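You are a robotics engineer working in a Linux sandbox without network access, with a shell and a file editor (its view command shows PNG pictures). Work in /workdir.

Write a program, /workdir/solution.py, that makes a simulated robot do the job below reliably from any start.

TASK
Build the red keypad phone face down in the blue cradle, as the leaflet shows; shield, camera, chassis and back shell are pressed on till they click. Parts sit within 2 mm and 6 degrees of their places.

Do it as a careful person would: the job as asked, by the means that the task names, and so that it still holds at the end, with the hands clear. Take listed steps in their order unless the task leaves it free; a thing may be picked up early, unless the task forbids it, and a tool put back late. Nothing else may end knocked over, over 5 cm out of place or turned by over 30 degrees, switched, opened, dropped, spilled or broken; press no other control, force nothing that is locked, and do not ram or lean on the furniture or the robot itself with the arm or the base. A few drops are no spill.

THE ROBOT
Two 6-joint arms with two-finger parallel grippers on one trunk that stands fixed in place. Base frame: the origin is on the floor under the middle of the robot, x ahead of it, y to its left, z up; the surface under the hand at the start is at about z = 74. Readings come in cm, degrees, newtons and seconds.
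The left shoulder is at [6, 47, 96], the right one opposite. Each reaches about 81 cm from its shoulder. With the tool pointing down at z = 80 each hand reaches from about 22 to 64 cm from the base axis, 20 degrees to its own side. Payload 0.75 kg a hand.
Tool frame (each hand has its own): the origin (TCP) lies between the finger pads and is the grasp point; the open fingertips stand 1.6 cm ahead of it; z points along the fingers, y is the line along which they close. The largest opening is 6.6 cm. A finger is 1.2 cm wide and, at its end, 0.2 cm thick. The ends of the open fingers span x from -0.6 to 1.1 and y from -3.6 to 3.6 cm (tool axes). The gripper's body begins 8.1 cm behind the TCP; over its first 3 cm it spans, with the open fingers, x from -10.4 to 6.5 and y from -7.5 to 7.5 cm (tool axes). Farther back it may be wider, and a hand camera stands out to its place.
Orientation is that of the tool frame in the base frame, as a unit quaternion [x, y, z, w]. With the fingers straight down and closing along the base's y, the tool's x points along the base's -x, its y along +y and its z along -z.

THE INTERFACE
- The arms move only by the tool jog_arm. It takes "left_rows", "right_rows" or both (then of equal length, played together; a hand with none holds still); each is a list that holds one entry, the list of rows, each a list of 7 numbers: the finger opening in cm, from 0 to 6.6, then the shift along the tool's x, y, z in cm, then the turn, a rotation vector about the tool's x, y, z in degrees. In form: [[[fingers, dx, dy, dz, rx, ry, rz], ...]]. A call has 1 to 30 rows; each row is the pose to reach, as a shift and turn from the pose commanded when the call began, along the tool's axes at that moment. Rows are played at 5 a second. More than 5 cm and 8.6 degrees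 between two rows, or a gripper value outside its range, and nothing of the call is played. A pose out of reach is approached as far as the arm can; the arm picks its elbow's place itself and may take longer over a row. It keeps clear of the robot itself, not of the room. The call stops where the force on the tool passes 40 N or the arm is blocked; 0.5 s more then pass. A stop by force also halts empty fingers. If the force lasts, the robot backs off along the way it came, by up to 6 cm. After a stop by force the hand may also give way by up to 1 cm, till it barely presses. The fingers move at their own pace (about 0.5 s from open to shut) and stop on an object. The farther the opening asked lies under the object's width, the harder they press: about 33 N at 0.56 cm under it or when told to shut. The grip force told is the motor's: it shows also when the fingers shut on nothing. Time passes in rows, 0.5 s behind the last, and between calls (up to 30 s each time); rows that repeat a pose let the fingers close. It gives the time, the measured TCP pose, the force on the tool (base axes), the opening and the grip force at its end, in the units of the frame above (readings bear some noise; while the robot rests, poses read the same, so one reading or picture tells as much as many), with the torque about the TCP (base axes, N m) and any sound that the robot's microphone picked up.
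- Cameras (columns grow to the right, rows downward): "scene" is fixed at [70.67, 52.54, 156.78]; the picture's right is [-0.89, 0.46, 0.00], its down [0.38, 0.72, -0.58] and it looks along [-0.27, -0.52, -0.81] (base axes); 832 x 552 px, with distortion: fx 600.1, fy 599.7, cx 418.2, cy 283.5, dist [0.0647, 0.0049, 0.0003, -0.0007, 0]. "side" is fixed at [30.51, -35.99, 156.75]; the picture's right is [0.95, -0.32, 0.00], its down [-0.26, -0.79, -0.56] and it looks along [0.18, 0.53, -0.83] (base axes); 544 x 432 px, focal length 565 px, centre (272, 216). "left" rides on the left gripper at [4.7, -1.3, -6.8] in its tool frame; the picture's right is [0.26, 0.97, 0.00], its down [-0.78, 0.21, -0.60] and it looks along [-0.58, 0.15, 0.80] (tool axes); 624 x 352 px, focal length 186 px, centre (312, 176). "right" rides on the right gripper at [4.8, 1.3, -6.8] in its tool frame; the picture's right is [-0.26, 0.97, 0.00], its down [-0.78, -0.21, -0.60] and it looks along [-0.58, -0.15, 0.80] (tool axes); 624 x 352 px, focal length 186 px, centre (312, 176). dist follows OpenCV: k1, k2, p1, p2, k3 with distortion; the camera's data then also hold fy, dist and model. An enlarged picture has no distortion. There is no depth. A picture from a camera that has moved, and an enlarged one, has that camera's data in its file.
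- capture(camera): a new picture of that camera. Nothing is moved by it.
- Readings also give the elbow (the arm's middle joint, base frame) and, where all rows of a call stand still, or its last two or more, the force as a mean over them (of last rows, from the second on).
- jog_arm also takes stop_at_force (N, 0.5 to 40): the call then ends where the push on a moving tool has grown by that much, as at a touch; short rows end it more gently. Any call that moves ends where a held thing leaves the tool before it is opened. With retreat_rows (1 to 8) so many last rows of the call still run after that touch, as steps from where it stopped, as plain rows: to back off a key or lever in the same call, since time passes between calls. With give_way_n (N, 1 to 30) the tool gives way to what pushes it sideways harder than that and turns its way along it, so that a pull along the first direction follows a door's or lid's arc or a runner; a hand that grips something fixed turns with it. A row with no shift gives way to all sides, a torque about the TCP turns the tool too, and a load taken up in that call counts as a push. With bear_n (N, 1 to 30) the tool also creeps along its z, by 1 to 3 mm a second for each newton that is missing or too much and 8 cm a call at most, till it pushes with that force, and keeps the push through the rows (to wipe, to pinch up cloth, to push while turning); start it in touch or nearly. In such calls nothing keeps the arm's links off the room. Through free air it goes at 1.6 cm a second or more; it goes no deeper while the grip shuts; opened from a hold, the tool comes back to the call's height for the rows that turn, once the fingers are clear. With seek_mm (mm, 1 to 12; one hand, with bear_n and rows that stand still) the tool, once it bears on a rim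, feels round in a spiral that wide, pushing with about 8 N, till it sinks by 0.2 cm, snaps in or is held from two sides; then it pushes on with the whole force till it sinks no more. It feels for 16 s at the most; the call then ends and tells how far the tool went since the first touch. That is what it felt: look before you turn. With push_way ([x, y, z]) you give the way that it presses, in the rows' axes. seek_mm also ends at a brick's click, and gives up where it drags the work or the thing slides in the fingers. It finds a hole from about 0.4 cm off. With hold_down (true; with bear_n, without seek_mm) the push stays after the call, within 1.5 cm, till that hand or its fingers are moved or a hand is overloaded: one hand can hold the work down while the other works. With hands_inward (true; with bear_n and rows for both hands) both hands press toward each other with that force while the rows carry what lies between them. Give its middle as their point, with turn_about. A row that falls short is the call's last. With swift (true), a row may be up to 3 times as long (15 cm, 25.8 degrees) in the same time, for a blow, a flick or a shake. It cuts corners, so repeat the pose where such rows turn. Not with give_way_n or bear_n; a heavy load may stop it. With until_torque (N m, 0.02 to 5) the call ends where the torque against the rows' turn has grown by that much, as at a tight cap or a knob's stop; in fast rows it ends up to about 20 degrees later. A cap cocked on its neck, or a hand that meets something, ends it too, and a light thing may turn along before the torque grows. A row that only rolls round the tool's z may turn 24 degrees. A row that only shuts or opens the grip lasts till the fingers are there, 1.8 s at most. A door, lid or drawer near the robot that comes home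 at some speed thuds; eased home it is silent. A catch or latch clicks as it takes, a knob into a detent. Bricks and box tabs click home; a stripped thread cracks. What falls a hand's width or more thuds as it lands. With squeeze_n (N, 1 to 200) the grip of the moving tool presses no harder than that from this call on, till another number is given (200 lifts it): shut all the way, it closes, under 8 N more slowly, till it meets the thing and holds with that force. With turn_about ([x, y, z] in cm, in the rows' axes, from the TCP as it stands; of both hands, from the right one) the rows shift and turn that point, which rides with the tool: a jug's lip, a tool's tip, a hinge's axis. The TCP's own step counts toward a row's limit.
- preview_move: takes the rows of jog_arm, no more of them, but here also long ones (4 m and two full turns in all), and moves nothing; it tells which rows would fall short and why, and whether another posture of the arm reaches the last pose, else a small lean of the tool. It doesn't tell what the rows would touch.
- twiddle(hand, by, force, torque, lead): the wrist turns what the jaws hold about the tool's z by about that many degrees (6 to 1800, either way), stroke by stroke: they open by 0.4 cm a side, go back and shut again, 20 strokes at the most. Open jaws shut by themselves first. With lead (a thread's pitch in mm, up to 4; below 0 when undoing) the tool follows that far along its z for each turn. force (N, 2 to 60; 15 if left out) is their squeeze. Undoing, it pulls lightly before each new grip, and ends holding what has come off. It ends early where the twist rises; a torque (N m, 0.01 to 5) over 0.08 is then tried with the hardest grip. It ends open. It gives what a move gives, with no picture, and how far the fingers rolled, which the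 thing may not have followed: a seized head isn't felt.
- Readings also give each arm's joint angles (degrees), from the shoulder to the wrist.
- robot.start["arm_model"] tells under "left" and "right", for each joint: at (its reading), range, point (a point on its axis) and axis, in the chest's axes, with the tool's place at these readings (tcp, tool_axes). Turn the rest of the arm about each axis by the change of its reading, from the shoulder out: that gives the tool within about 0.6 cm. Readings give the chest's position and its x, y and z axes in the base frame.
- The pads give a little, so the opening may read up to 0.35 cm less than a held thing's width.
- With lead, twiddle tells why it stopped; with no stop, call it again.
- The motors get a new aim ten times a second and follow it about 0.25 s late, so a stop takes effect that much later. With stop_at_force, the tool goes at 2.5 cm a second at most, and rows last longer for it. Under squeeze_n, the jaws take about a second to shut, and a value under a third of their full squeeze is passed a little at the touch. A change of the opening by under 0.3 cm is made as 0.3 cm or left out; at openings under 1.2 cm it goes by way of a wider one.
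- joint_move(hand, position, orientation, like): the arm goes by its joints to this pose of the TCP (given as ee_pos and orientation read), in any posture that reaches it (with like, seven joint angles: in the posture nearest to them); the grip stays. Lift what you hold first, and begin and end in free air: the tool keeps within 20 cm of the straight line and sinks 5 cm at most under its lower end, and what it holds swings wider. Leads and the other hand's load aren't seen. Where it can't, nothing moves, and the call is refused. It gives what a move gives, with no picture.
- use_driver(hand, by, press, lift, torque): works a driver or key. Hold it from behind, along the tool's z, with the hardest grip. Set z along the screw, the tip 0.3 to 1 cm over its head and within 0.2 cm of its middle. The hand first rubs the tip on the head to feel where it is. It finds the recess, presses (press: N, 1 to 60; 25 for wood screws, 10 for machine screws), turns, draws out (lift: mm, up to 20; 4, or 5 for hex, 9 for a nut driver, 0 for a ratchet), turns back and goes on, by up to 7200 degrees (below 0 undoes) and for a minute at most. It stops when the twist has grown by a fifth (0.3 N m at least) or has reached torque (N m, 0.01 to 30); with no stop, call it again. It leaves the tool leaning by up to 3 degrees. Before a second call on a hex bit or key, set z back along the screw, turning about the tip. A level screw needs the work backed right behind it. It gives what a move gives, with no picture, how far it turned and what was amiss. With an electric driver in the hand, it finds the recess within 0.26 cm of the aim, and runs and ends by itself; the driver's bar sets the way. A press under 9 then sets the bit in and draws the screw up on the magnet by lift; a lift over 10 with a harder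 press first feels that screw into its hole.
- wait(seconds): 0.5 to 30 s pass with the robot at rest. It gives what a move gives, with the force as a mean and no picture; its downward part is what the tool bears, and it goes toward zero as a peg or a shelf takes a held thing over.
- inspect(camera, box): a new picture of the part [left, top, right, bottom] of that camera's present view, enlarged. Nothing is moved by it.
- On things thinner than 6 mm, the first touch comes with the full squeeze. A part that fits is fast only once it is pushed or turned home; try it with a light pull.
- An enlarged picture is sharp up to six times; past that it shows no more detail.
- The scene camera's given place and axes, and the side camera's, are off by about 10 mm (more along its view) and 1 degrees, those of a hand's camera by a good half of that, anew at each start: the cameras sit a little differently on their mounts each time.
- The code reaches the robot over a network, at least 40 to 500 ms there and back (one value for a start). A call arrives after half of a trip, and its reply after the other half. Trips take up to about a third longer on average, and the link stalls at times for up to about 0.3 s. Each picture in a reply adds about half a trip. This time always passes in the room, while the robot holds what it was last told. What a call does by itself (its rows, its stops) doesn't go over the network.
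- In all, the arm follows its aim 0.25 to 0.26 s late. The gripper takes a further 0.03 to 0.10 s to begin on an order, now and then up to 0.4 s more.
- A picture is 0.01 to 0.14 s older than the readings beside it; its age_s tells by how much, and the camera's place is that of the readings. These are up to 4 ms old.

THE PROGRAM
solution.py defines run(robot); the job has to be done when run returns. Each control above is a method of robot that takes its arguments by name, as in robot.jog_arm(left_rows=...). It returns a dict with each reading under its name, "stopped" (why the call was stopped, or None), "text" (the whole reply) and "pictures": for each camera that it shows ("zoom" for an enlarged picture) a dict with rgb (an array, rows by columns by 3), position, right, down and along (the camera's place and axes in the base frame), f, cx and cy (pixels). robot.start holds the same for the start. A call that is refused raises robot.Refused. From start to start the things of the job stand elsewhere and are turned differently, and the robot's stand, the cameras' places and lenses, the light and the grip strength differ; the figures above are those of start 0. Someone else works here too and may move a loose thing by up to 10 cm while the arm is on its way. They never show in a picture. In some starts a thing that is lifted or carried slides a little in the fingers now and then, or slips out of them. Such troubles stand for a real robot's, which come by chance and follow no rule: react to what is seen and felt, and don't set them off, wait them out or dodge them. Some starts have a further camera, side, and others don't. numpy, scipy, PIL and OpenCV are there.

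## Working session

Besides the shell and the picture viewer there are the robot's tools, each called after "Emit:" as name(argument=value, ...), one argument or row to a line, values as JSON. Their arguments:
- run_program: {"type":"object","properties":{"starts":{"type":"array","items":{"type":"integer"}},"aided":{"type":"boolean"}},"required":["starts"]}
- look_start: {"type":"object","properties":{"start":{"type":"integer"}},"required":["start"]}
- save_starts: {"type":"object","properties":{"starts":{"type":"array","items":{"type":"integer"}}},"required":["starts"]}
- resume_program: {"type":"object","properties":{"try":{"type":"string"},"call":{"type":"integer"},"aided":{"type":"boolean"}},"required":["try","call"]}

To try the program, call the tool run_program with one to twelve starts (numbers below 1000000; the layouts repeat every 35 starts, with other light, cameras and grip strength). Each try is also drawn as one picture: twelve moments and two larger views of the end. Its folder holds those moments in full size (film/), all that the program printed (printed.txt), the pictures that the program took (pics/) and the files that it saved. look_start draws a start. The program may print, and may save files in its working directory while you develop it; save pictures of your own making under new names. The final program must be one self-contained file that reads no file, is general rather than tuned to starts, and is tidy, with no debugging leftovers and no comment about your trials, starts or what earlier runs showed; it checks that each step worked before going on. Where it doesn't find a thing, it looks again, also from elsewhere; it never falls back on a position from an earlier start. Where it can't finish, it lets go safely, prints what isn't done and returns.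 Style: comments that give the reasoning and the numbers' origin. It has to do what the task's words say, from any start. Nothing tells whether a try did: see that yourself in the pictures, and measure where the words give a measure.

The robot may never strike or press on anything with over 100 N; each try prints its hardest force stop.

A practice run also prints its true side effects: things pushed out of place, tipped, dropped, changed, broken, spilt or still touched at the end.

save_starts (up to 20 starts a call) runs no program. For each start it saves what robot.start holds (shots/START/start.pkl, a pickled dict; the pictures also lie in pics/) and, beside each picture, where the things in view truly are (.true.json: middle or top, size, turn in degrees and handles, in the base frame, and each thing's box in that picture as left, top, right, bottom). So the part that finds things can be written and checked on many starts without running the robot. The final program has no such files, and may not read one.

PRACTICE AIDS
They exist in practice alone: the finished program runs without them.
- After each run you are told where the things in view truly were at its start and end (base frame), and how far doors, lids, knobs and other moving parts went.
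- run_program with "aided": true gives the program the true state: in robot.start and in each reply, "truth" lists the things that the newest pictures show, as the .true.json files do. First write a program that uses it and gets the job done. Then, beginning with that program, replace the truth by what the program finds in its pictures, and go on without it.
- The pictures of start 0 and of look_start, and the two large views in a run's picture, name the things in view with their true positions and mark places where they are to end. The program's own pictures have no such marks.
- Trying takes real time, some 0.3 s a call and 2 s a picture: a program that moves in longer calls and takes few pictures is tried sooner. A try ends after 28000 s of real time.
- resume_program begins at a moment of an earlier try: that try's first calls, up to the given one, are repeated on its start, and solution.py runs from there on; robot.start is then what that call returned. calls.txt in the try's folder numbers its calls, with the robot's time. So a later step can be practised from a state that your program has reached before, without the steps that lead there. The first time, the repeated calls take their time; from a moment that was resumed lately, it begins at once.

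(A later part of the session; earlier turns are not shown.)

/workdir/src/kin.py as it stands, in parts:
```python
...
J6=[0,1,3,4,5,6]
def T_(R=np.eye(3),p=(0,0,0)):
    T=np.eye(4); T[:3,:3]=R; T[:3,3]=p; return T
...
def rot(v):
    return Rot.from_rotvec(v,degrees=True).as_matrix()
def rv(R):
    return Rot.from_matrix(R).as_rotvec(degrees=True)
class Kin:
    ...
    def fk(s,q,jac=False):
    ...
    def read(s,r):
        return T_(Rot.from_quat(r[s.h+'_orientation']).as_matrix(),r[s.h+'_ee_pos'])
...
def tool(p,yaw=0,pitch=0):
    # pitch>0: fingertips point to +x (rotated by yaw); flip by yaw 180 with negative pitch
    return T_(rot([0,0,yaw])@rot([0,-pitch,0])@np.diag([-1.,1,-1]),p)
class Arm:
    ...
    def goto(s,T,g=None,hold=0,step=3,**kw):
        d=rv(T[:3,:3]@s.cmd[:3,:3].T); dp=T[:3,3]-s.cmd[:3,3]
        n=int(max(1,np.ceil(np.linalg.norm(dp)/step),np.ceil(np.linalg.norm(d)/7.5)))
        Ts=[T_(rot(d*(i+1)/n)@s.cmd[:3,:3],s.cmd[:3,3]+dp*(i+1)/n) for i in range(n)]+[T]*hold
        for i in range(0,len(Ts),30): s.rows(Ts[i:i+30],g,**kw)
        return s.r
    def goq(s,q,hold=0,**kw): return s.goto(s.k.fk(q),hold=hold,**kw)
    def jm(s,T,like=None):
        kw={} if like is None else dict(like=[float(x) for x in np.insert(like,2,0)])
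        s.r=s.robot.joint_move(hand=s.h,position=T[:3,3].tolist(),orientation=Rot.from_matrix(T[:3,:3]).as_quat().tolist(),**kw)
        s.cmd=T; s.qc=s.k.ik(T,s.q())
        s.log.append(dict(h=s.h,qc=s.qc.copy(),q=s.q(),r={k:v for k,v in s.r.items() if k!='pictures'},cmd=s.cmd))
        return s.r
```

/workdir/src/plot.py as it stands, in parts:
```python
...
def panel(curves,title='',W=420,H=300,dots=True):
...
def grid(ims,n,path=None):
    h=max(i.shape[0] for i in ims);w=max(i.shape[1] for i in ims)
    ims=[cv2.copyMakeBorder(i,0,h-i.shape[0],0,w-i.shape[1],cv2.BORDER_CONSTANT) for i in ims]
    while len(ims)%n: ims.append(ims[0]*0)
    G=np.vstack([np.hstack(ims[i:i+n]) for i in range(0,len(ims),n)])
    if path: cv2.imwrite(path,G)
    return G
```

```bash
cd /workdir; ls runs/006_start0/pics | grep png | tr '\n' ' '; python3 - <<'E'
import sys; sys.path.insert(0,'src')
from plot import *; import pickle
from kin import *
st=pickle.load(open('shots/0/start.pkl','rb')); k=Kin(st,'left')
L=pickle.load(open(f'runs/006_start0/log.pkl','rb'))
print()
for e in L[1:34]:
    r=e['r']; q=np.array(r['left_joint angles'])[J6]; F=k.fk(q); T=k.read(r)
    print(round(e['qc'][0]-L[1]['qc'][0],2),(q-e['qc']).round(2),'fkerr',(F[:3,3]-T[:3,3]).round(2),rv(F[:3,:3]@T[:3,:3].T).round(1),'cart',(T[:3,3]-e['cmd'][:3,3]).round(2),rv(T[:3,:3]@e['cmd'][:3,:3].T).round(1))
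E
```

```text
000_left.png 000_right.png 000_scene.png 000_side.png 003_zoom.png 004_zoom.png 006_left.png 
0.0 [-0.08  1.98 -0.21  0.28  0.35  0.25] fkerr [-0.01 -0.04 -0.01] [-0.  -0.  -0.1] cart [-0.23  0.36 -1.9 ] [1.2 1.6 0.7]
0.15 [-0.13  1.83  0.04  0.23 -0.   -0.  ] fkerr [-0.02 -0.04 -0.02] [0.1 0.1 0. ] cart [-0.21  0.38 -1.84] [1.1 1.4 0.2]
0.3 [-0.18  1.68  0.09  0.08 -0.15  0.05] fkerr [-0.    0.05 -0.07] [0.1 0.1 0.1] cart [-0.15  0.31 -1.64] [0.9 1.1 0.1]
0.45 [-0.23  1.43  0.04  0.23 -0.2  -0.  ] fkerr [ 0.02 -0.04  0.08] [-0.1 -0.1  0. ] cart [-0.11  0.35 -1.53] [0.8 1.2 0.2]
0.6 [-0.18  1.28  0.19  0.08 -0.05  0.05] fkerr [0.05 0.02 0.03] [-0.1  0.   0. ] cart [-0.2   0.36 -1.4 ] [1.  1.1 0.2]
0.75 [-0.23  1.13  0.04  0.23  0.2  -0.  ] fkerr [ 0.05 -0.01  0.06] [-0.  -0.1  0.1] cart [-0.16  0.41 -1.23] [0.9 1.1 0.4]
0.9 [-0.18  0.98  0.09 -0.02 -0.05  0.15] fkerr [0.04 0.   0.05] [-0.  -0.1 -0.1] cart [-0.1   0.31 -1.06] [0.7 0.8 0.4]
1.05 [-0.23  0.93 -0.06  0.43  0.1  -0.1 ] fkerr [ 0.01  0.02 -0.04] [0.1 0.1 0.1] cart [-0.09  0.26 -0.89] [0.4 0.9 0.3]
1.2 [-0.18  0.78  0.09  0.08  0.05 -0.15] fkerr [-0.    0.03 -0.03] [0.1 0.  0. ] cart [-0.06  0.27 -0.79] [0.6 0.6 0.1]
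1.35 [-0.13  0.63  0.34 -0.17 -0.2   0.4 ] fkerr [0.03 0.01 0.  ] [0.1 0.1 0.1] cart [-0.12  0.29 -0.77] [0.4 0.4 0.2]
1.5 [ 0.02  0.48  0.19 -0.42 -0.25  0.55] fkerr [ 0.01 -0.   -0.01] [ 0.1 -0.1 -0. ] cart [-0.05  0.11 -0.5 ] [0.2 0.1 0.2]
1.65 [-0.03  0.33  0.14 -0.37 -0.2   0.4 ] fkerr [-0.01 -0.02  0.01] [0. 0. 0.] cart [ 0.03  0.13 -0.35] [ 0.2 -0.   0.1]
1.8 [ 0.02  0.28  0.29 -0.52 -0.35  0.45] fkerr [-0.03 -0.04 -0.02] [-0.   0.  -0.1] cart [ 0.03  0.14 -0.33] [ 0.3 -0.1  0. ]
1.65 [0.17 0.63 0.34 0.13 0.4  0.2 ] fkerr [-0.02 -0.01 -0.02] [-0.  0. -0.] cart [-0.4   0.23 -0.8 ] [0.9 0.9 0.3]
1.5 [0.22 0.78 0.39 0.18 0.25 0.35] fkerr [ 0.02 -0.04  0.04] [-0.1 -0.   0. ] cart [-0.5   0.21 -1.04] [0.9 1.1 0.2]
1.35 [ 0.27  0.93  0.34  0.23 -0.    0.2 ] fkerr [-0.   -0.05  0.04] [ 0.  -0.1  0. ] cart [-0.49  0.11 -1.15] [0.6 1.1 0. ]
1.2 [0.22 1.08 0.59 0.18 0.05 0.45] fkerr [-0.01  0.03  0.  ] [ 0.1 -0.   0. ] cart [-0.57  0.2  -1.4 ] [0.8 1.3 0.2]
1.05 [0.27 1.23 0.64 0.03 0.1  0.4 ] fkerr [-0.03 -0.01  0.  ] [0.1 0.  0.1] cart [-0.6   0.28 -1.57] [1.1 1.3 0. ]
0.9 [0.22 1.38 0.49 0.18 0.25 0.15] fkerr [ 0.01 -0.03  0.02] [ 0.   0.  -0.1] cart [-0.62  0.32 -1.68] [1.3 1.5 0.2]
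0.75 [0.17 1.53 0.64 0.13 0.2  0.1 ] fkerr [ 0.    0.02 -0.01] [ 0.  -0.  -0.1] cart [-0.64  0.38 -1.88] [1.5 1.7 0.2]
0.6 [0.22 1.68 0.49 0.28 0.35 0.25] fkerr [-0.05  0.03 -0.01] [0.1 0.1 0.1] cart [-0.63  0.32 -1.97] [1.4 1.8 0.2]
0.45 [ 0.17  1.83  0.54  0.43  0.2  -0.1 ] fkerr [-0.01 -0.05 -0.  ] [ 0.   0.  -0.1] cart [-0.68  0.4  -2.17] [1.6 2.  0.1]
0.3 [0.22 1.98 0.69 0.18 0.25 0.15] fkerr [-0.02 -0.02 -0.05] [ 0.1 -0.  -0.1] cart [-0.74  0.45 -2.34] [1.8 2.2 0.2]
0.15 [0.17 2.13 0.74 0.23 0.1  0.1 ] fkerr [ 0.03  0.04 -0.05] [-0.  0. -0.] cart [-0.78  0.41 -2.52] [1.9 2.2 0.1]
0.0 [0.22 2.18 0.39 0.28 0.35 0.15] fkerr [0.05 0.   0.06] [ 0.1 -0.1 -0. ] cart [-0.74  0.34 -2.51] [1.7 2.2 0.2]
-0.15 [0.17 2.33 0.44 0.33 0.5  0.2 ] fkerr [0.01 0.01 0.01] [0.1 0.1 0.1] cart [-0.74  0.44 -2.66] [1.9 2.4 0.2]
-0.3 [ 0.22  2.48  0.39 -0.12  0.15  0.45] fkerr [0.05 0.01 0.01] [-0. -0. -0.] cart [-0.66  0.34 -2.72] [2.  2.1 0.2]
-0.45 [0.27 2.63 0.54 0.03 0.2  0.4 ] fkerr [ 0.   -0.03 -0.03] [ 0.  -0.  -0.1] cart [-0.76  0.4  -2.94] [2.1 2.4 0.3]
-0.6 [0.22 2.68 0.69 0.08 0.15 0.15] fkerr [0.01 0.01 0.03] [-0.  -0.  -0.1] cart [-0.79  0.44 -3.16] [2.3 2.6 0.1]
-0.75 [ 0.17  2.83  0.54  0.53  0.3  -0.2 ] fkerr [-0.  0. -0.] [-0.   0.1 -0. ] cart [-0.81  0.43 -3.25] [2.3 2.8 0. ]
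-0.9 [ 0.12  2.78  0.29  0.38  0.15 -0.05] fkerr [0.06 0.01 0.03] [-0.  -0.1  0. ] cart [-0.67  0.32 -3.07] [2.  2.6 0. ]
-1.05 [0.27 2.83 0.44 0.23 0.2  0.1 ] fkerr [-0.01 -0.05  0.01] [-0.1 -0.1 -0. ] cart [-0.74  0.34 -3.19] [2.3 2.7 0. ]
-1.2 [0.32 2.88 0.59 0.28 0.35 0.15] fkerr [-0.04 -0.05  0.03] [-0.   0.1 -0.1] cart [-0.82  0.39 -3.38] [2.4 2.8 0.2]
```

```bash
cd /workdir; python3 - <<'E'
import sys; sys.path.insert(0,'src')
from plot import *
grid([cv2.resize(cv2.imread(f),(780,516)) for f in ['runs/006_start0/pics/003_zoom.png','runs/006_start2/pics/003_zoom.png','runs/006_start4/pics/003_zoom.png']]+[cv2.resize(cv2.imread('runs/006_start0/pics/006_left.png'),(780,440))],2,'v/b.png')
E
cat > solution.py <<'E'
import sys,pickle,time
sys.path.insert(0,'/workdir/src')
from kin import *
def run(robot):
    log=[]
    a=Arm(robot,'left',log)
    r=a.jm(tool([52,12,86],180,-30))
    q0=a.qc.copy()
    for i in range(8): a.goq(q0)
    for i in range(3):
        a.r=robot.wait(seconds=1); log.append(dict(qc=a.qc.copy(),q=a.q()))
    for j in (0,4,2):
      for s in list(np.arange(1,13)*0.08)+list(0.96-np.arange(1,13)*0.08):
        q=q0.copy(); q[j]+=s
        a.goq(q)
    for i in range(5): a.goq(q0,hold=6)
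    pickle.dump(log,open('log.pkl','wb'))
E
```

```text
(no output)
```

View /workdir/v/b.png

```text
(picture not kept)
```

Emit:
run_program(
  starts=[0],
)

```text
start 0: the program ran to its end; ended at 89 s after 89 calls; force stops 0; side effects: none; picture: runs/007_start0/film.png
truly, at the start (base frame, cm): front housing middle [53.0, 22.0, 75.6], turned -90.0 degrees; display module middle [40.3, 38.5, 75.3], turned -90.0 degrees; rubber keypad middle [40.5, 22.0, 75.4], turned -90.0 degrees; earpiece capsule middle [44.2, 27.2, 74.6], turned -84.0 degrees; blue microphone middle [39.7, -5.8, 74.6], turned -101.0 degrees; green main board middle [53.0, 2.0, 75.3], turned -90.0 degrees; brass buzzer motor middle [44.9, 3.8, 74.6], turned -85.0 degrees; round loudspeaker middle [49.7, 37.2, 74.7], turned -84.0 degrees; white torch lamp middle [39.9, 31.5, 74.7], turned -92.0 degrees; yellow battery middle [40.3, -12.4, 75.4], turned -86.0 degrees; processor shield middle [40.5, -1.3, 75.3], turned -90.0 degrees; camera module middle [54.1, -15.0, 74.9], turned -112.0 degrees; grey chassis middle [53.0, 31.0, 75.7], turned -90.0 degrees; red back shell middle [53.0, -7.0, 75.5], turned -90.0 degrees; stage clip middle [40.3, -26.0, 75.8], turned -90.0 degrees; microscope column middle [57.0, -24.8, 83.3], turned -90.0 degrees
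truly, at the end (base frame, cm): front housing middle [53.0, 22.0, 75.6], turned -90.0 degrees; display module middle [40.3, 38.5, 75.3], turned -90.0 degrees; rubber keypad middle [40.5, 22.0, 75.4], turned -90.0 degrees; earpiece capsule middle [44.2, 27.2, 74.6], turned -84.0 degrees; blue microphone middle [39.7, -5.8, 74.6], turned -101.0 degrees; green main board middle [53.0, 2.0, 75.3], turned -90.0 degrees; brass buzzer motor middle [44.9, 3.8, 74.6], turned -85.0 degrees; round loudspeaker middle [49.7, 37.2, 74.7], turned -84.0 degrees; white torch lamp middle [39.9, 31.5, 74.7], turned -92.0 degrees; yellow battery middle [40.3, -12.4, 75.4], turned -86.0 degrees; processor shield middle [40.5, -1.3, 75.3], turned -90.0 degrees; camera module middle [54.1, -15.0, 74.9], turned -112.0 degrees; grey chassis middle [53.0, 31.0, 75.7], turned -90.0 degrees; red back shell middle [53.0, -7.0, 75.5], turned -90.0 degrees; keypad phone leaflet middle [77.8, 3.0, 87.3], turned -91.0 degrees; stage clip middle [40.3, -26.0, 75.8], turned -90.0 degrees
```

```bash
cd /workdir; python3 - <<'E'
import sys; sys.path.insert(0,'src')
from plot import *; import pickle,glob
l=pickle.load(open(sorted(glob.glob('runs/*'))[-1]+'/log.pkl','rb'))
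ims=[]
for j in range(6):
    n=np.arange(len(l))
    ims.append(panel([(n,[e['qc'][j]-l[0]['qc'][j] for e in l]),(n,[e['q'][j]-l[0]['qc'][j] for e in l])],f'joint {j}',W=600))
grid(ims,2,'v/a.png')
E
```

```text
(no output)
```

View /workdir/v/a.png

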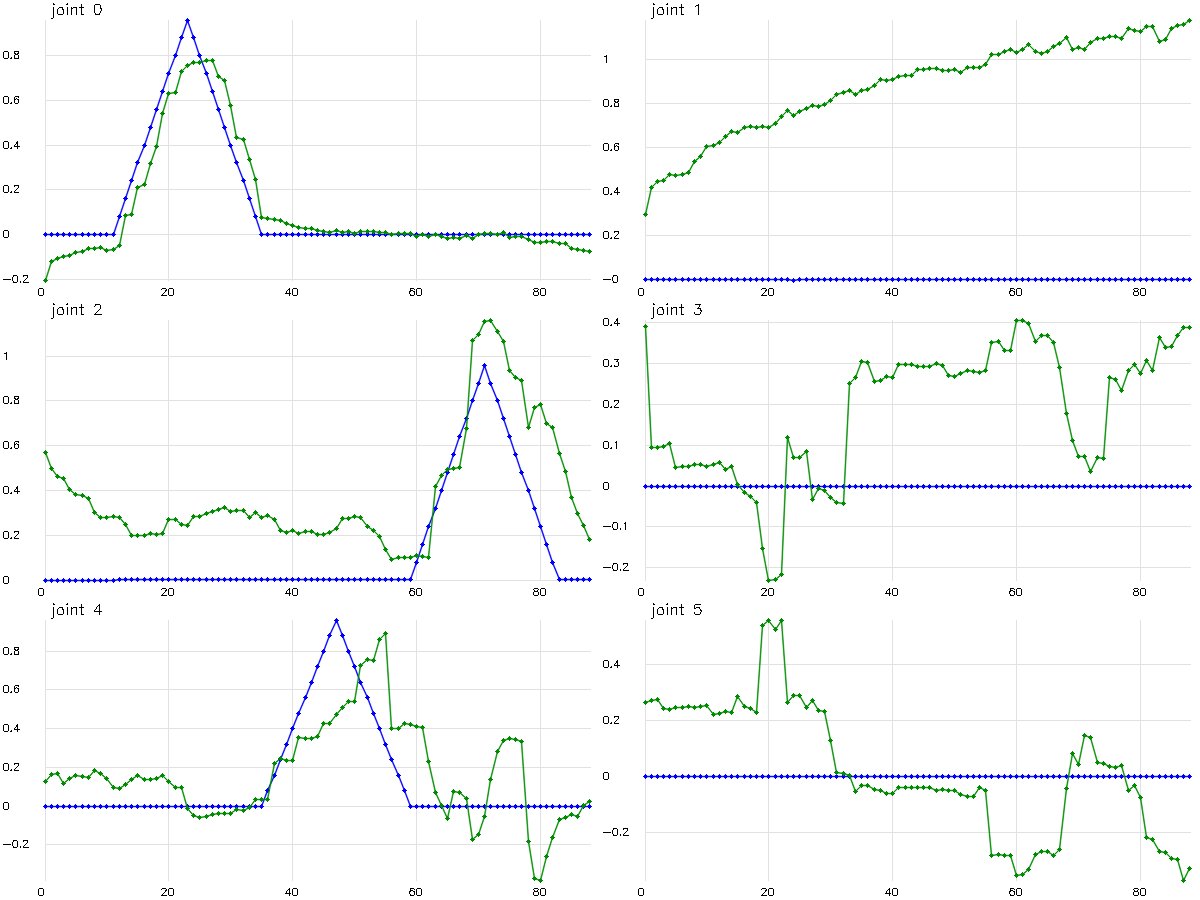

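```bash
cd /workdir; cat > solution.py <<'E'
import sys,pickle,time
sys.path.insert(0,'/workdir/src')
from kin import *
def run(robot):
    log=[]
    a=Arm(robot,'left',log)
    r=a.jm(tool([52,12,86],180,-30))
    T0=a.cmd.copy()
    mode={40.44:0,43.61:1,39.15:2}[min([40.44,43.61,39.15],key=lambda v:abs(v-robot.start['left_ee_pos'][0]))]
    for i in range(2): a.goto(T0)
    tri=list(np.arange(1,11))+list(10-np.arange(1,11))
    if mode==0:
        for i in range(20): a.goto(T_(p=[0.0002*(i%2),0,0])@T0)
        for i in range(20): a.goto(T_(p=[0.004*(i%2),0,0])@T0)
        for i in range(20): a.goto(T_(p=[0.02*(i%2),0,0])@T0)
        for i in range(20): a.goto(T_(p=[0.1*(i%2),0,0])@T0)
    if mode==1:
        for k in range(2):
          for i in tri: a.goto(T_(p=[0.04*i,0.04*i,0])@T0)
        for k in range(2):
          for i in tri: a.goto(T_(p=[0,0,0.04*i])@T0)
    if mode==2:
        for k in range(2):
          for i in tri: a.goto(T0@T_(rot([0,0,0.1*i])))
        for k in range(2):
          for i in tri: a.goto(T0@T_(rot([0,0.1*i,0])))
    pickle.dump(log,open('log.pkl','wb'))
E
```

```text
(no output)
```

Emit:
run_program(
  starts=[0,2,4],
)

```text
start 0: the program ran to its end; ended at 76 s after 83 calls; force stops 0; side effects: none; picture: runs/008_start0/film.png
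truly, at the start (base frame, cm): front housing middle [53.0, 22.0, 75.6], turned -90.0 degrees; display module middle [40.3, 38.5, 75.3], turned -90.0 degrees; rubber keypad middle [40.5, 22.0, 75.4], turned -90.0 degrees; earpiece capsule middle [44.2, 27.2, 74.6], turned -84.0 degrees; blue microphone middle [39.7, -5.8, 74.6], turned -101.0 degrees; green main board middle [53.0, 2.0, 75.3], turned -90.0 degrees; brass buzzer motor middle [44.9, 3.8, 74.6], turned -85.0 degrees; round loudspeaker middle [49.7, 37.2, 74.7], turned -84.0 degrees; white torch lamp middle [39.9, 31.5, 74.7], turned -92.0 degrees; yellow battery middle [40.3, -12.4, 75.4], turned -86.0 degrees; processor shield middle [40.5, -1.3, 75.3], turned -90.0 degrees; camera module middle [54.1, -15.0, 74.9], turned -112.0 degrees; grey chassis middle [53.0, 31.0, 75.7], turned -90.0 degrees; red back shell middle [53.0, -7.0, 75.5], turned -90.0 degrees; stage clip middle [40.3, -26.0, 75.8], turned -90.0 degrees; microscope column middle [57.0, -24.8, 83.3], turned -90.0 degrees
truly, at the end (base frame, cm): front housing middle [53.0, 22.0, 75.6], turned -90.0 degrees; display module middle [40.3, 38.5, 75.3], turned -90.0 degrees; rubber keypad middle [40.5, 22.0, 75.4], turned -90.0 degrees; earpiece capsule middle [44.2, 27.2, 74.6], turned -84.0 degrees; blue microphone middle [39.7, -5.8, 74.6], turned -101.0 degrees; green main board middle [53.0, 2.0, 75.3], turned -90.0 degrees; brass buzzer motor middle [44.9, 3.8, 74.6], turned -85.0 degrees; round loudspeaker middle [49.7, 37.2, 74.7], turned -84.0 degrees; white torch lamp middle [39.9, 31.5, 74.7], turned -92.0 degrees; yellow battery middle [40.3, -12.4, 75.4], turned -86.0 degrees; processor shield middle [40.5, -1.3, 75.3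], turned -90.0 degrees; camera module middle [54.1, -15.0, 74.9], turned -112.0 degrees; grey chassis middle [53.0, 31.0, 75.7], turned -90.0 degrees; red back shell middle [53.0, -7.0, 75.5], turned -90.0 degrees; keypad phone leaflet middle [77.8, 3.0, 87.3], turned -91.0 degrees; stage clip middle [40.3, -26.0, 75.8], turned -90.0 degrees

start 2: the program ran to its end; ended at 77 s after 83 calls; force stops 0; side effects: none; picture: runs/008_start2/film.png
truly, at the start (base frame, cm): front housing middle [53.0, 22.0, 75.6], turned -90.0 degrees; display module middle [40.5, 38.8, 75.3], turned -90.0 degrees; rubber keypad middle [40.5, 22.0, 75.4], turned -90.0 degrees; earpiece capsule middle [43.7, 27.0, 74.6], turned -116.0 degrees; blue microphone middle [41.8, -5.3, 74.6], turned -108.0 degrees; green main board middle [53.0, 2.0, 75.3], turned -90.0 degrees; brass buzzer motor middle [40.2, 5.0, 74.6], turned -89.0 degrees; round loudspeaker middle [54.8, 38.8, 74.7], turned -76.0 degrees; white torch lamp middle [42.1, 30.5, 74.7], turned -111.0 degrees; yellow battery middle [42.2, -12.1, 75.4], turned -86.0 degrees; processor shield middle [44.8, -0.8, 74.6], turned -89.0 degrees; camera module middle [50.4, -12.9, 74.9], turned -98.0 degrees; grey chassis middle [53.0, 31.0, 75.7], turned -90.0 degrees; red back shell middle [53.0, -7.0, 75.5], turned -90.0 degrees; stage clip middle [40.3, -26.0, 75.8], turned -90.0 degrees; microscope column middle [57.0, -24.8, 83.3], turned -90.0 degrees
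truly, at the end (base frame, cm): front housing middle [53.0, 22.0, 75.6], turned -90.0 degrees; display module middle [40.5, 38.8, 75.3], turned -90.0 degrees; rubber keypad middle [40.5, 22.0, 75.4], turned -90.0 degrees; earpiece capsule middle [43.7, 27.0, 74.6], turned -116.0 degrees; blue microphone middle [41.8, -5.3, 74.6], turned -108.0 degrees; green main board middle [53.0, 2.0, 75.3], turned -90.0 degrees; brass buzzer motor middle [40.2, 5.0, 74.6], turned -89.0 degrees; round loudspeaker middle [54.8, 38.8, 74.7], turned -76.0 degrees; white torch lamp middle [42.1, 30.5, 74.7], turned -111.0 degrees; yellow battery middle [42.2, -12.1, 75.4], turned -86.0 degrees; processor shield middle [44.8, -0.8, 74.6], turned -89.0 degrees; camera module middle [50.4, -12.9, 74.9], turned -98.0 degrees; grey chassis middle [53.0, 31.0, 75.7], turned -90.0 degrees; red back shell middle [53.0, -7.0, 75.5], turned -90.0 degrees; keypad phone leaflet middle [71.5, 3.3, 87.3], turned -92.0 degrees; stage clip middle [40.3, -26.0, 75.8], turned -90.0 degrees

start 4: the program ran to its end; ended at 68 s after 83 calls; force stops 0; side effects: none; picture: runs/008_start4/film.png
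truly, at the start (base frame, cm): front housing middle [53.0, 22.0, 75.6], turned -90.0 degrees; display module middle [40.5, 38.8, 75.3], turned -90.0 degrees; rubber keypad middle [40.5, 22.0, 75.4], turned -90.0 degrees; earpiece capsule middle [44.5, 34.2, 74.6], turned -94.0 degrees; blue microphone middle [46.8, -12.2, 74.6], turned -100.0 degrees; green main board middle [52.8, 1.9, 75.3], turned -90.0 degrees; brass buzzer motor middle [41.6, 5.0, 74.6], turned -87.0 degrees; round loudspeaker middle [56.4, 38.8, 74.7], turned -72.0 degrees; white torch lamp middle [40.9, 31.7, 74.7], turned -97.0 degrees; yellow battery middle [40.5, -12.2, 75.4], turned -90.0 degrees; processor shield middle [43.3, -0.4, 74.6], turned -113.0 degrees; camera module middle [51.9, -12.3, 74.9], turned -71.0 degrees; grey chassis middle [53.0, 31.0, 75.7], turned -90.0 degrees; red back shell middle [53.0, -7.0, 75.5], turned -90.0 degrees; stage clip middle [40.3, -26.0, 75.8], turned -90.0 degrees; microscope column middle [57.0, -24.8, 83.3], turned -90.0 degrees
truly, at the end (base frame, cm): front housing middle [53.0, 22.0, 75.6], turned -90.0 degrees; display module middle [40.5, 38.8, 75.3], turned -90.0 degrees; rubber keypad middle [40.5, 22.0, 75.4], turned -90.0 degrees; earpiece capsule middle [44.5, 34.2, 74.6], turned -94.0 degrees; blue microphone middle [46.8, -12.2, 74.6], turned -100.0 degrees; green main board middle [52.8, 1.9, 75.3], turned -90.0 degrees; brass buzzer motor middle [41.6, 5.0, 74.6], turned -87.0 degrees; round loudspeaker middle [56.4, 38.8, 74.7], turned -72.0 degrees; white torch lamp middle [40.9, 31.7, 74.7], turned -97.0 degrees; yellow battery middle [40.5, -12.2, 75.4], turned -90.0 degrees; processor shield middle [43.3, -0.4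, 74.6], turned -113.0 degrees; camera module middle [51.9, -12.3, 74.9], turned -71.0 degrees; grey chassis middle [53.0, 31.0, 75.7], turned -90.0 degrees; red back shell middle [53.0, -7.0, 75.5], turned -90.0 degrees; keypad phone leaflet middle [71.0, 14.8, 87.3], turned -91.0 degrees; stage clip middle [40.3, -26.0, 75.8], turned -90.0 degrees
```

```bash
cd /workdir; python3 - <<'E'
import sys; sys.path.insert(0,'src')
from plot import *; import pickle,glob
ims=[]
Ls=[pickle.load(open(d+'/log.pkl','rb')) for d in sorted(glob.glob('runs/*'))[-3:]]
for j in range(6):
  for l in Ls:
    n=np.arange(len(l))
    ims.append(panel([(n,[e['qc'][j]-l[0]['qc'][j] for e in l]),(n,[e['q'][j]-l[0]['qc'][j] for e in l])],f'joint {j}',W=500,H=190))
grid(ims,3,'v/a.png')
E
```

```text
(no output)
```

View /workdir/v/a.png

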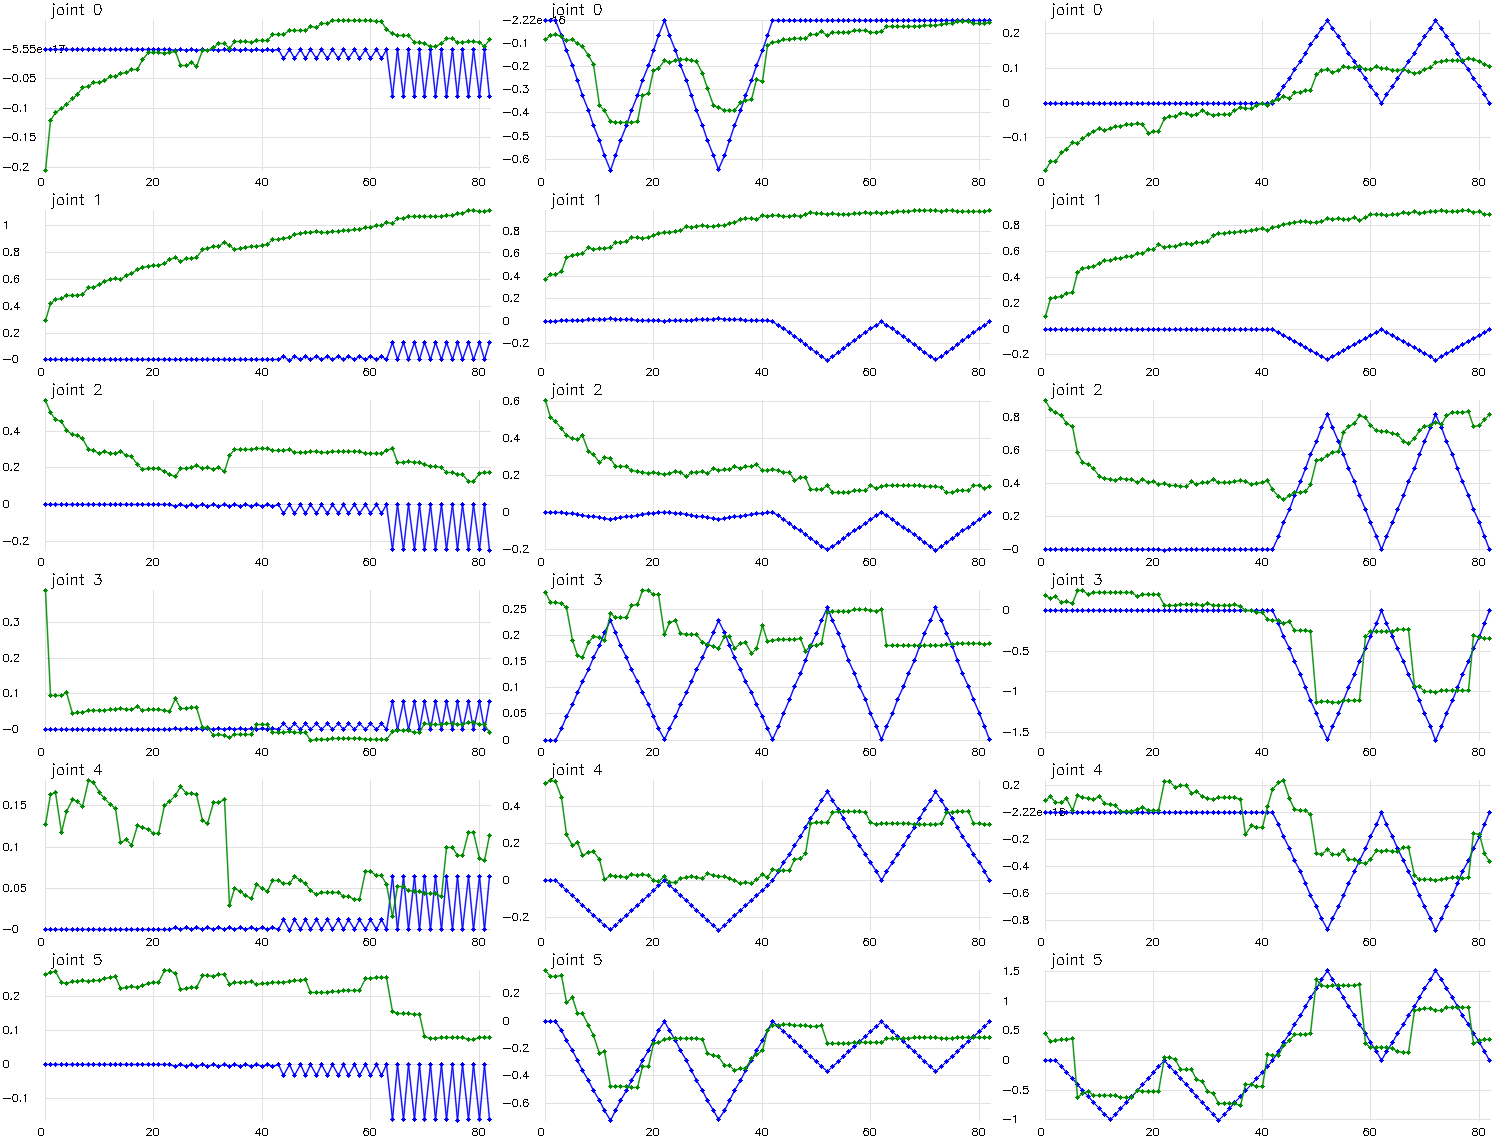

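```bash
cd /workdir; python3 - <<'E'
import sys; sys.path.insert(0,'src')
from plot import *; import pickle,glob
from kin import *
st=pickle.load(open('shots/0/start.pkl','rb')); k=Kin(st,'left')
ims=[]
Ls=[pickle.load(open(d+'/log.pkl','rb')) for d in ['runs/006_start0','runs/008_start2','runs/008_start4']]
for l in Ls:
    for e in l:
        T,J=k.fk(e['q'],True); J=J.copy(); J[:3]*=180/np.pi/100
        e['tau']=J.T@np.r_[e['r']['left_ft_force'],e['r']['left_torque']]
for j in range(6):
  for l in Ls:
    l=l[2:]
    n=np.arange(len(l))
    d=np.array([e['qc'][j]-e['q'][j] for e in l]); t=np.array([e['tau'][j] for e in l])
    ims.append(panel([(n,d),(n,t)],f'joint {j} fit {np.polyfit(d,t,1)}',W=500,H=190))
grid(ims,3,'v/a.png')
E
```

```text
(no output)
```

View /workdir/v/a.png

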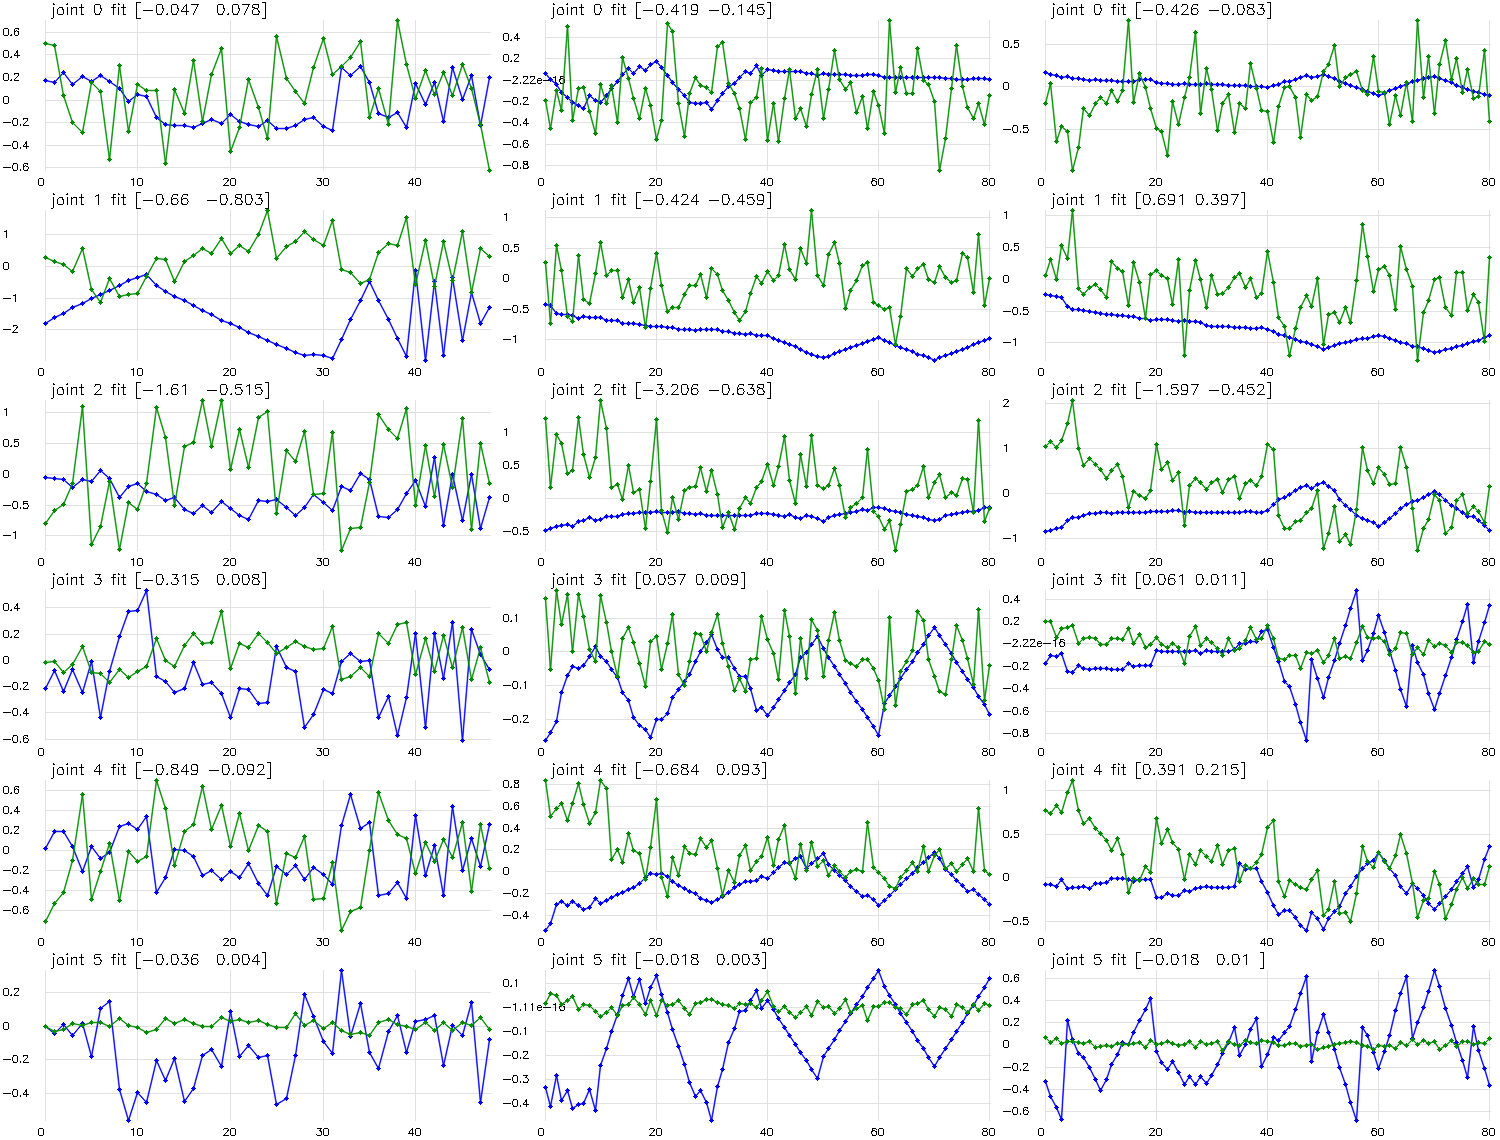

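```bash
cd /workdir
cat > solution.py <<'E'
import sys,pickle,time
sys.path.insert(0,'/workdir/src')
from kin import *
def run(robot):
    log=[]; shots=[]
    left=robot.start['left_ee_pos'][1]>30
    h,o=('left','right') if left else ('right','left')
    a=Arm(robot,h,log); b=Arm(robot,o,log)
    sg=1 if left else -1
    b.jm(tool([25,-sg*42,102]))
    def zoom(name,p,half):
        T=a.k.read(a.r); c=T[:3,:3]@np.array([4.75,-1.3*sg,-6.8])+T[:3,3]
        R=T[:3,:3]@np.array([[0.26*sg,0.97,0],[-0.78,0.21*sg,-0.6],[-0.58,0.15*sg,0.8]]).T
        d=R.T@(np.array(p)-c); u=312+186*d[0]/d[2]; v=176+186*d[1]/d[2]; w=max(30,186*half/d[2])
        box=[int(max(0,u-w*1.77)),int(max(0,v-w)),int(min(624,u+w*1.77)),int(min(352,v+w))]
        try:
            r=robot.inspect(camera=h,box=box); shots.append(dict(name=name,h=h,pic=r['pictures']['zoom'],q=a.q(),T=T))
        except Exception as e: print(name,e)
    if left:
        tg=dict(cradle=(50,12,75.6,1),housing=(53,22,75.6,1),chassis=(53,31,76.2,1),speaker=(49.7,37.2,74.7,0),display=(40.3,38.5,75.4,2),lamp=(39.9,31.5,74.7,0),ear=(44.2,27.2,74.6,0),keypad=(40.5,22,75.6,2))
    else:
        tg=dict(cradle=(50,-3,75.6,1),board=(53,-13,75.4,1),shell=(53,-22,75.9,1),camera=(51.9,-27.6,74.9,0),battery=(40.5,-27.2,75.6,2),mic=(41.7,-22.4,74.6,0),shield=(40.2,-16.4,75.4,0),buzzer=(43.7,-15.2,74.6,0))
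    for view,(yaw,pitch) in enumerate([(180,-30),(0,15),(-90*sg,10)]):
        a.goto(T_(p=[0,0,5])@a.cmd)
        first=True
        for n,(x,y,z,big) in tg.items():
            T=tool([x,y,82.0],yaw,pitch)
            # stand back along the line of sight
            cam=T[:3,:3]@np.array([4.75,-1.3*sg,-6.8]); T[:3,3]=np.array([x,y,z])+cam/cam[2]*(81.3-z)
            if np.linalg.norm(T[:3,3]-20*T[:3,2]-[6,47*sg,96])>59.5: print('skip',n,view); continue
            if first: a.jm(T_(p=[0,0,6])@T); first=False
            a.goto(T_(p=[0,0,2])@T); a.goto(T,hold=2)
            r=robot.capture(camera=h); shots.append(dict(name=f'{n}_{view}_full',h=h,pic=r['pictures'][h],q=a.q(),T=a.k.read(a.r)))
            if big==1:
                zoom(f'{n}_{view}_all',[x,y,z],8.5)
                for k in (-1,0,1): zoom(f'{n}_{view}_{k+1}',[x+4.6*k,y,z],3.0)
            else: zoom(f'{n}_{view}_1',[x,y,z],3.6 if big else 2.0)
            a.goto(T_(p=[0,0,3])@T)
    pickle.dump(shots,open('shots.pkl','wb'))
E
```

```text
(no output)
```

Emit:
run_program(
  starts=[0,1],
)

```text
start 0: the program ran to its end; ended at 118 s after 154 calls; force stops 0; side effects: none; picture: runs/009_start0/film.png
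truly, at the start (base frame, cm): front housing middle [53.0, 22.0, 75.6], turned -90.0 degrees; display module middle [40.3, 38.5, 75.3], turned -90.0 degrees; rubber keypad middle [40.5, 22.0, 75.4], turned -90.0 degrees; earpiece capsule middle [44.2, 27.2, 74.6], turned -84.0 degrees; blue microphone middle [39.7, -5.8, 74.6], turned -101.0 degrees; green main board middle [53.0, 2.0, 75.3], turned -90.0 degrees; brass buzzer motor middle [44.9, 3.8, 74.6], turned -85.0 degrees; round loudspeaker middle [49.7, 37.2, 74.7], turned -84.0 degrees; white torch lamp middle [39.9, 31.5, 74.7], turned -92.0 degrees; yellow battery middle [40.3, -12.4, 75.4], turned -86.0 degrees; processor shield middle [40.5, -1.3, 75.3], turned -90.0 degrees; camera module middle [54.1, -15.0, 74.9], turned -112.0 degrees; grey chassis middle [53.0, 31.0, 75.7], turned -90.0 degrees; red back shell middle [53.0, -7.0, 75.5], turned -90.0 degrees; stage clip middle [40.3, -26.0, 75.8], turned -90.0 degrees; microscope column middle [57.0, -24.8, 83.3], turned -90.0 degrees
truly, at the end (base frame, cm): front housing middle [53.0, 22.0, 75.6], turned -90.0 degrees; display module middle [40.3, 38.5, 75.3], turned -90.0 degrees; rubber keypad middle [40.5, 22.0, 75.4], turned -90.0 degrees; earpiece capsule middle [44.2, 27.2, 74.6], turned -84.0 degrees; blue microphone middle [39.7, -5.8, 74.6], turned -101.0 degrees; green main board middle [53.0, 2.0, 75.3], turned -90.0 degrees; brass buzzer motor middle [44.9, 3.8, 74.6], turned -85.0 degrees; round loudspeaker middle [49.7, 37.2, 74.7], turned -84.0 degrees; white torch lamp middle [39.9, 31.5, 74.7], turned -92.0 degrees; yellow battery middle [40.3, -12.4, 75.4], turned -86.0 degrees; processor shield middle [40.5, -1.3, 75.3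], turned -90.0 degrees; camera module middle [54.1, -15.0, 74.9], turned -112.0 degrees; grey chassis middle [53.0, 31.0, 75.7], turned -90.0 degrees; red back shell middle [53.0, -7.0, 75.5], turned -90.0 degrees; stage plate middle [40.5, -40.0, 74.9], turned -90.0 degrees; stage clip middle [40.3, -31.5, 75.8], turned -90.0 degrees

start 1: the program ran to its end; ended at 96 s after 154 calls; force stops 0; side effects: none; picture: runs/009_start1/film.png
truly, at the start (base frame, cm): front housing middle [53.0, 7.0, 75.6], turned -90.0 degrees; display module middle [40.5, 23.8, 75.3], turned -90.0 degrees; rubber keypad middle [40.5, 7.0, 75.4], turned -90.0 degrees; earpiece capsule middle [44.1, 13.3, 74.6], turned -106.0 degrees; blue microphone middle [41.7, -22.4, 74.6], turned -83.0 degrees; green main board middle [53.0, -13.0, 75.3], turned -90.0 degrees; brass buzzer motor middle [43.7, -15.2, 74.6], turned -91.0 degrees; round loudspeaker middle [55.2, 24.2, 74.7], turned -97.0 degrees; white torch lamp middle [44.5, 16.7, 74.7], turned -96.0 degrees; yellow battery middle [40.5, -27.2, 75.4], turned -90.0 degrees; processor shield middle [40.2, -16.4, 75.3], turned -106.0 degrees; camera module middle [51.9, -27.6, 74.9], turned -89.0 degrees; grey chassis middle [53.0, 16.0, 75.7], turned -90.0 degrees; red back shell middle [53.0, -22.0, 75.5], turned -90.0 degrees; stage clip middle [40.3, -41.0, 75.8], turned -90.0 degrees; microscope column middle [57.0, -39.8, 83.3], turned -90.0 degrees
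truly, at the end (base frame, cm): front housing middle [53.0, 7.0, 75.6], turned -90.0 degrees; display module middle [40.5, 23.8, 75.3], turned -90.0 degrees; rubber keypad middle [40.5, 7.0, 75.4], turned -90.0 degrees; earpiece capsule middle [44.1, 13.3, 74.6], turned -106.0 degrees; blue microphone middle [41.7, -22.4, 74.6], turned -83.0 degrees; green main board middle [53.0, -13.0, 75.3], turned -90.0 degrees; brass buzzer motor middle [43.7, -15.2, 74.6], turned -91.0 degrees; round loudspeaker middle [55.2, 24.2, 74.7], turned -97.0 degrees; white torch lamp middle [44.5, 16.7, 74.7], turned -96.0 degrees; yellow battery middle [40.5, -27.2, 75.4], turned -90.0 degrees; processor shield middle [40.2, -16.4, 75.3], turned -106.0 degrees; camera module middle [51.9, -27.6, 74.9], turned -89.0 degrees; grey chassis middle [53.0, 16.0, 75.7], turned -90.0 degrees; red back shell middle [53.0, -22.0, 75.5], turned -90.0 degrees; stage clip middle [40.3, -41.0, 75.8], turned -90.0 degrees; microscope column middle [57.0, -39.8, 83.3], turned -90.0 degrees
```

```bash
cd /workdir; mkdir -p data; cp runs/009_start0/shots.pkl data/model_l.pkl; cp runs/009_start1/shots.pkl data/model_r.pkl; cat > src/show.py <<'E'
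import pickle,cv2,numpy as np
from plot import grid
S={}
for h in 'lr':
    for s in pickle.load(open(f'/workdir/data/model_{h}.pkl','rb')): S[h+':'+s['name']]=s
def bright(im,g=0.7): return (255*(im/255.)**g).astype(np.uint8)
def show(names,n=2,path='/workdir/v/a.png',k=1.25):
    ims=[]
    for x in names:
        im=cv2.resize(bright(S[x]['pic']['rgb'][...,::-1]),None,fx=k,fy=k,interpolation=cv2.INTER_CUBIC); cv2.putText(im,x,(4,14),0,0.5,(0,255,255)); ims.append(im)
    grid(ims,n,path)
E
cd src; python3 -c "
from show import *
show(['l:housing_0_0','l:housing_0_2','l:housing_1_0','l:housing_1_2','l:housing_2_0','l:housing_2_2'])
show(['r:board_0_0','r:board_0_2','r:board_1_0','r:board_1_2','l:chassis_0_0','l:chassis_0_2'],path='/workdir/v/b.png')
"
```

```text
(no output)
```

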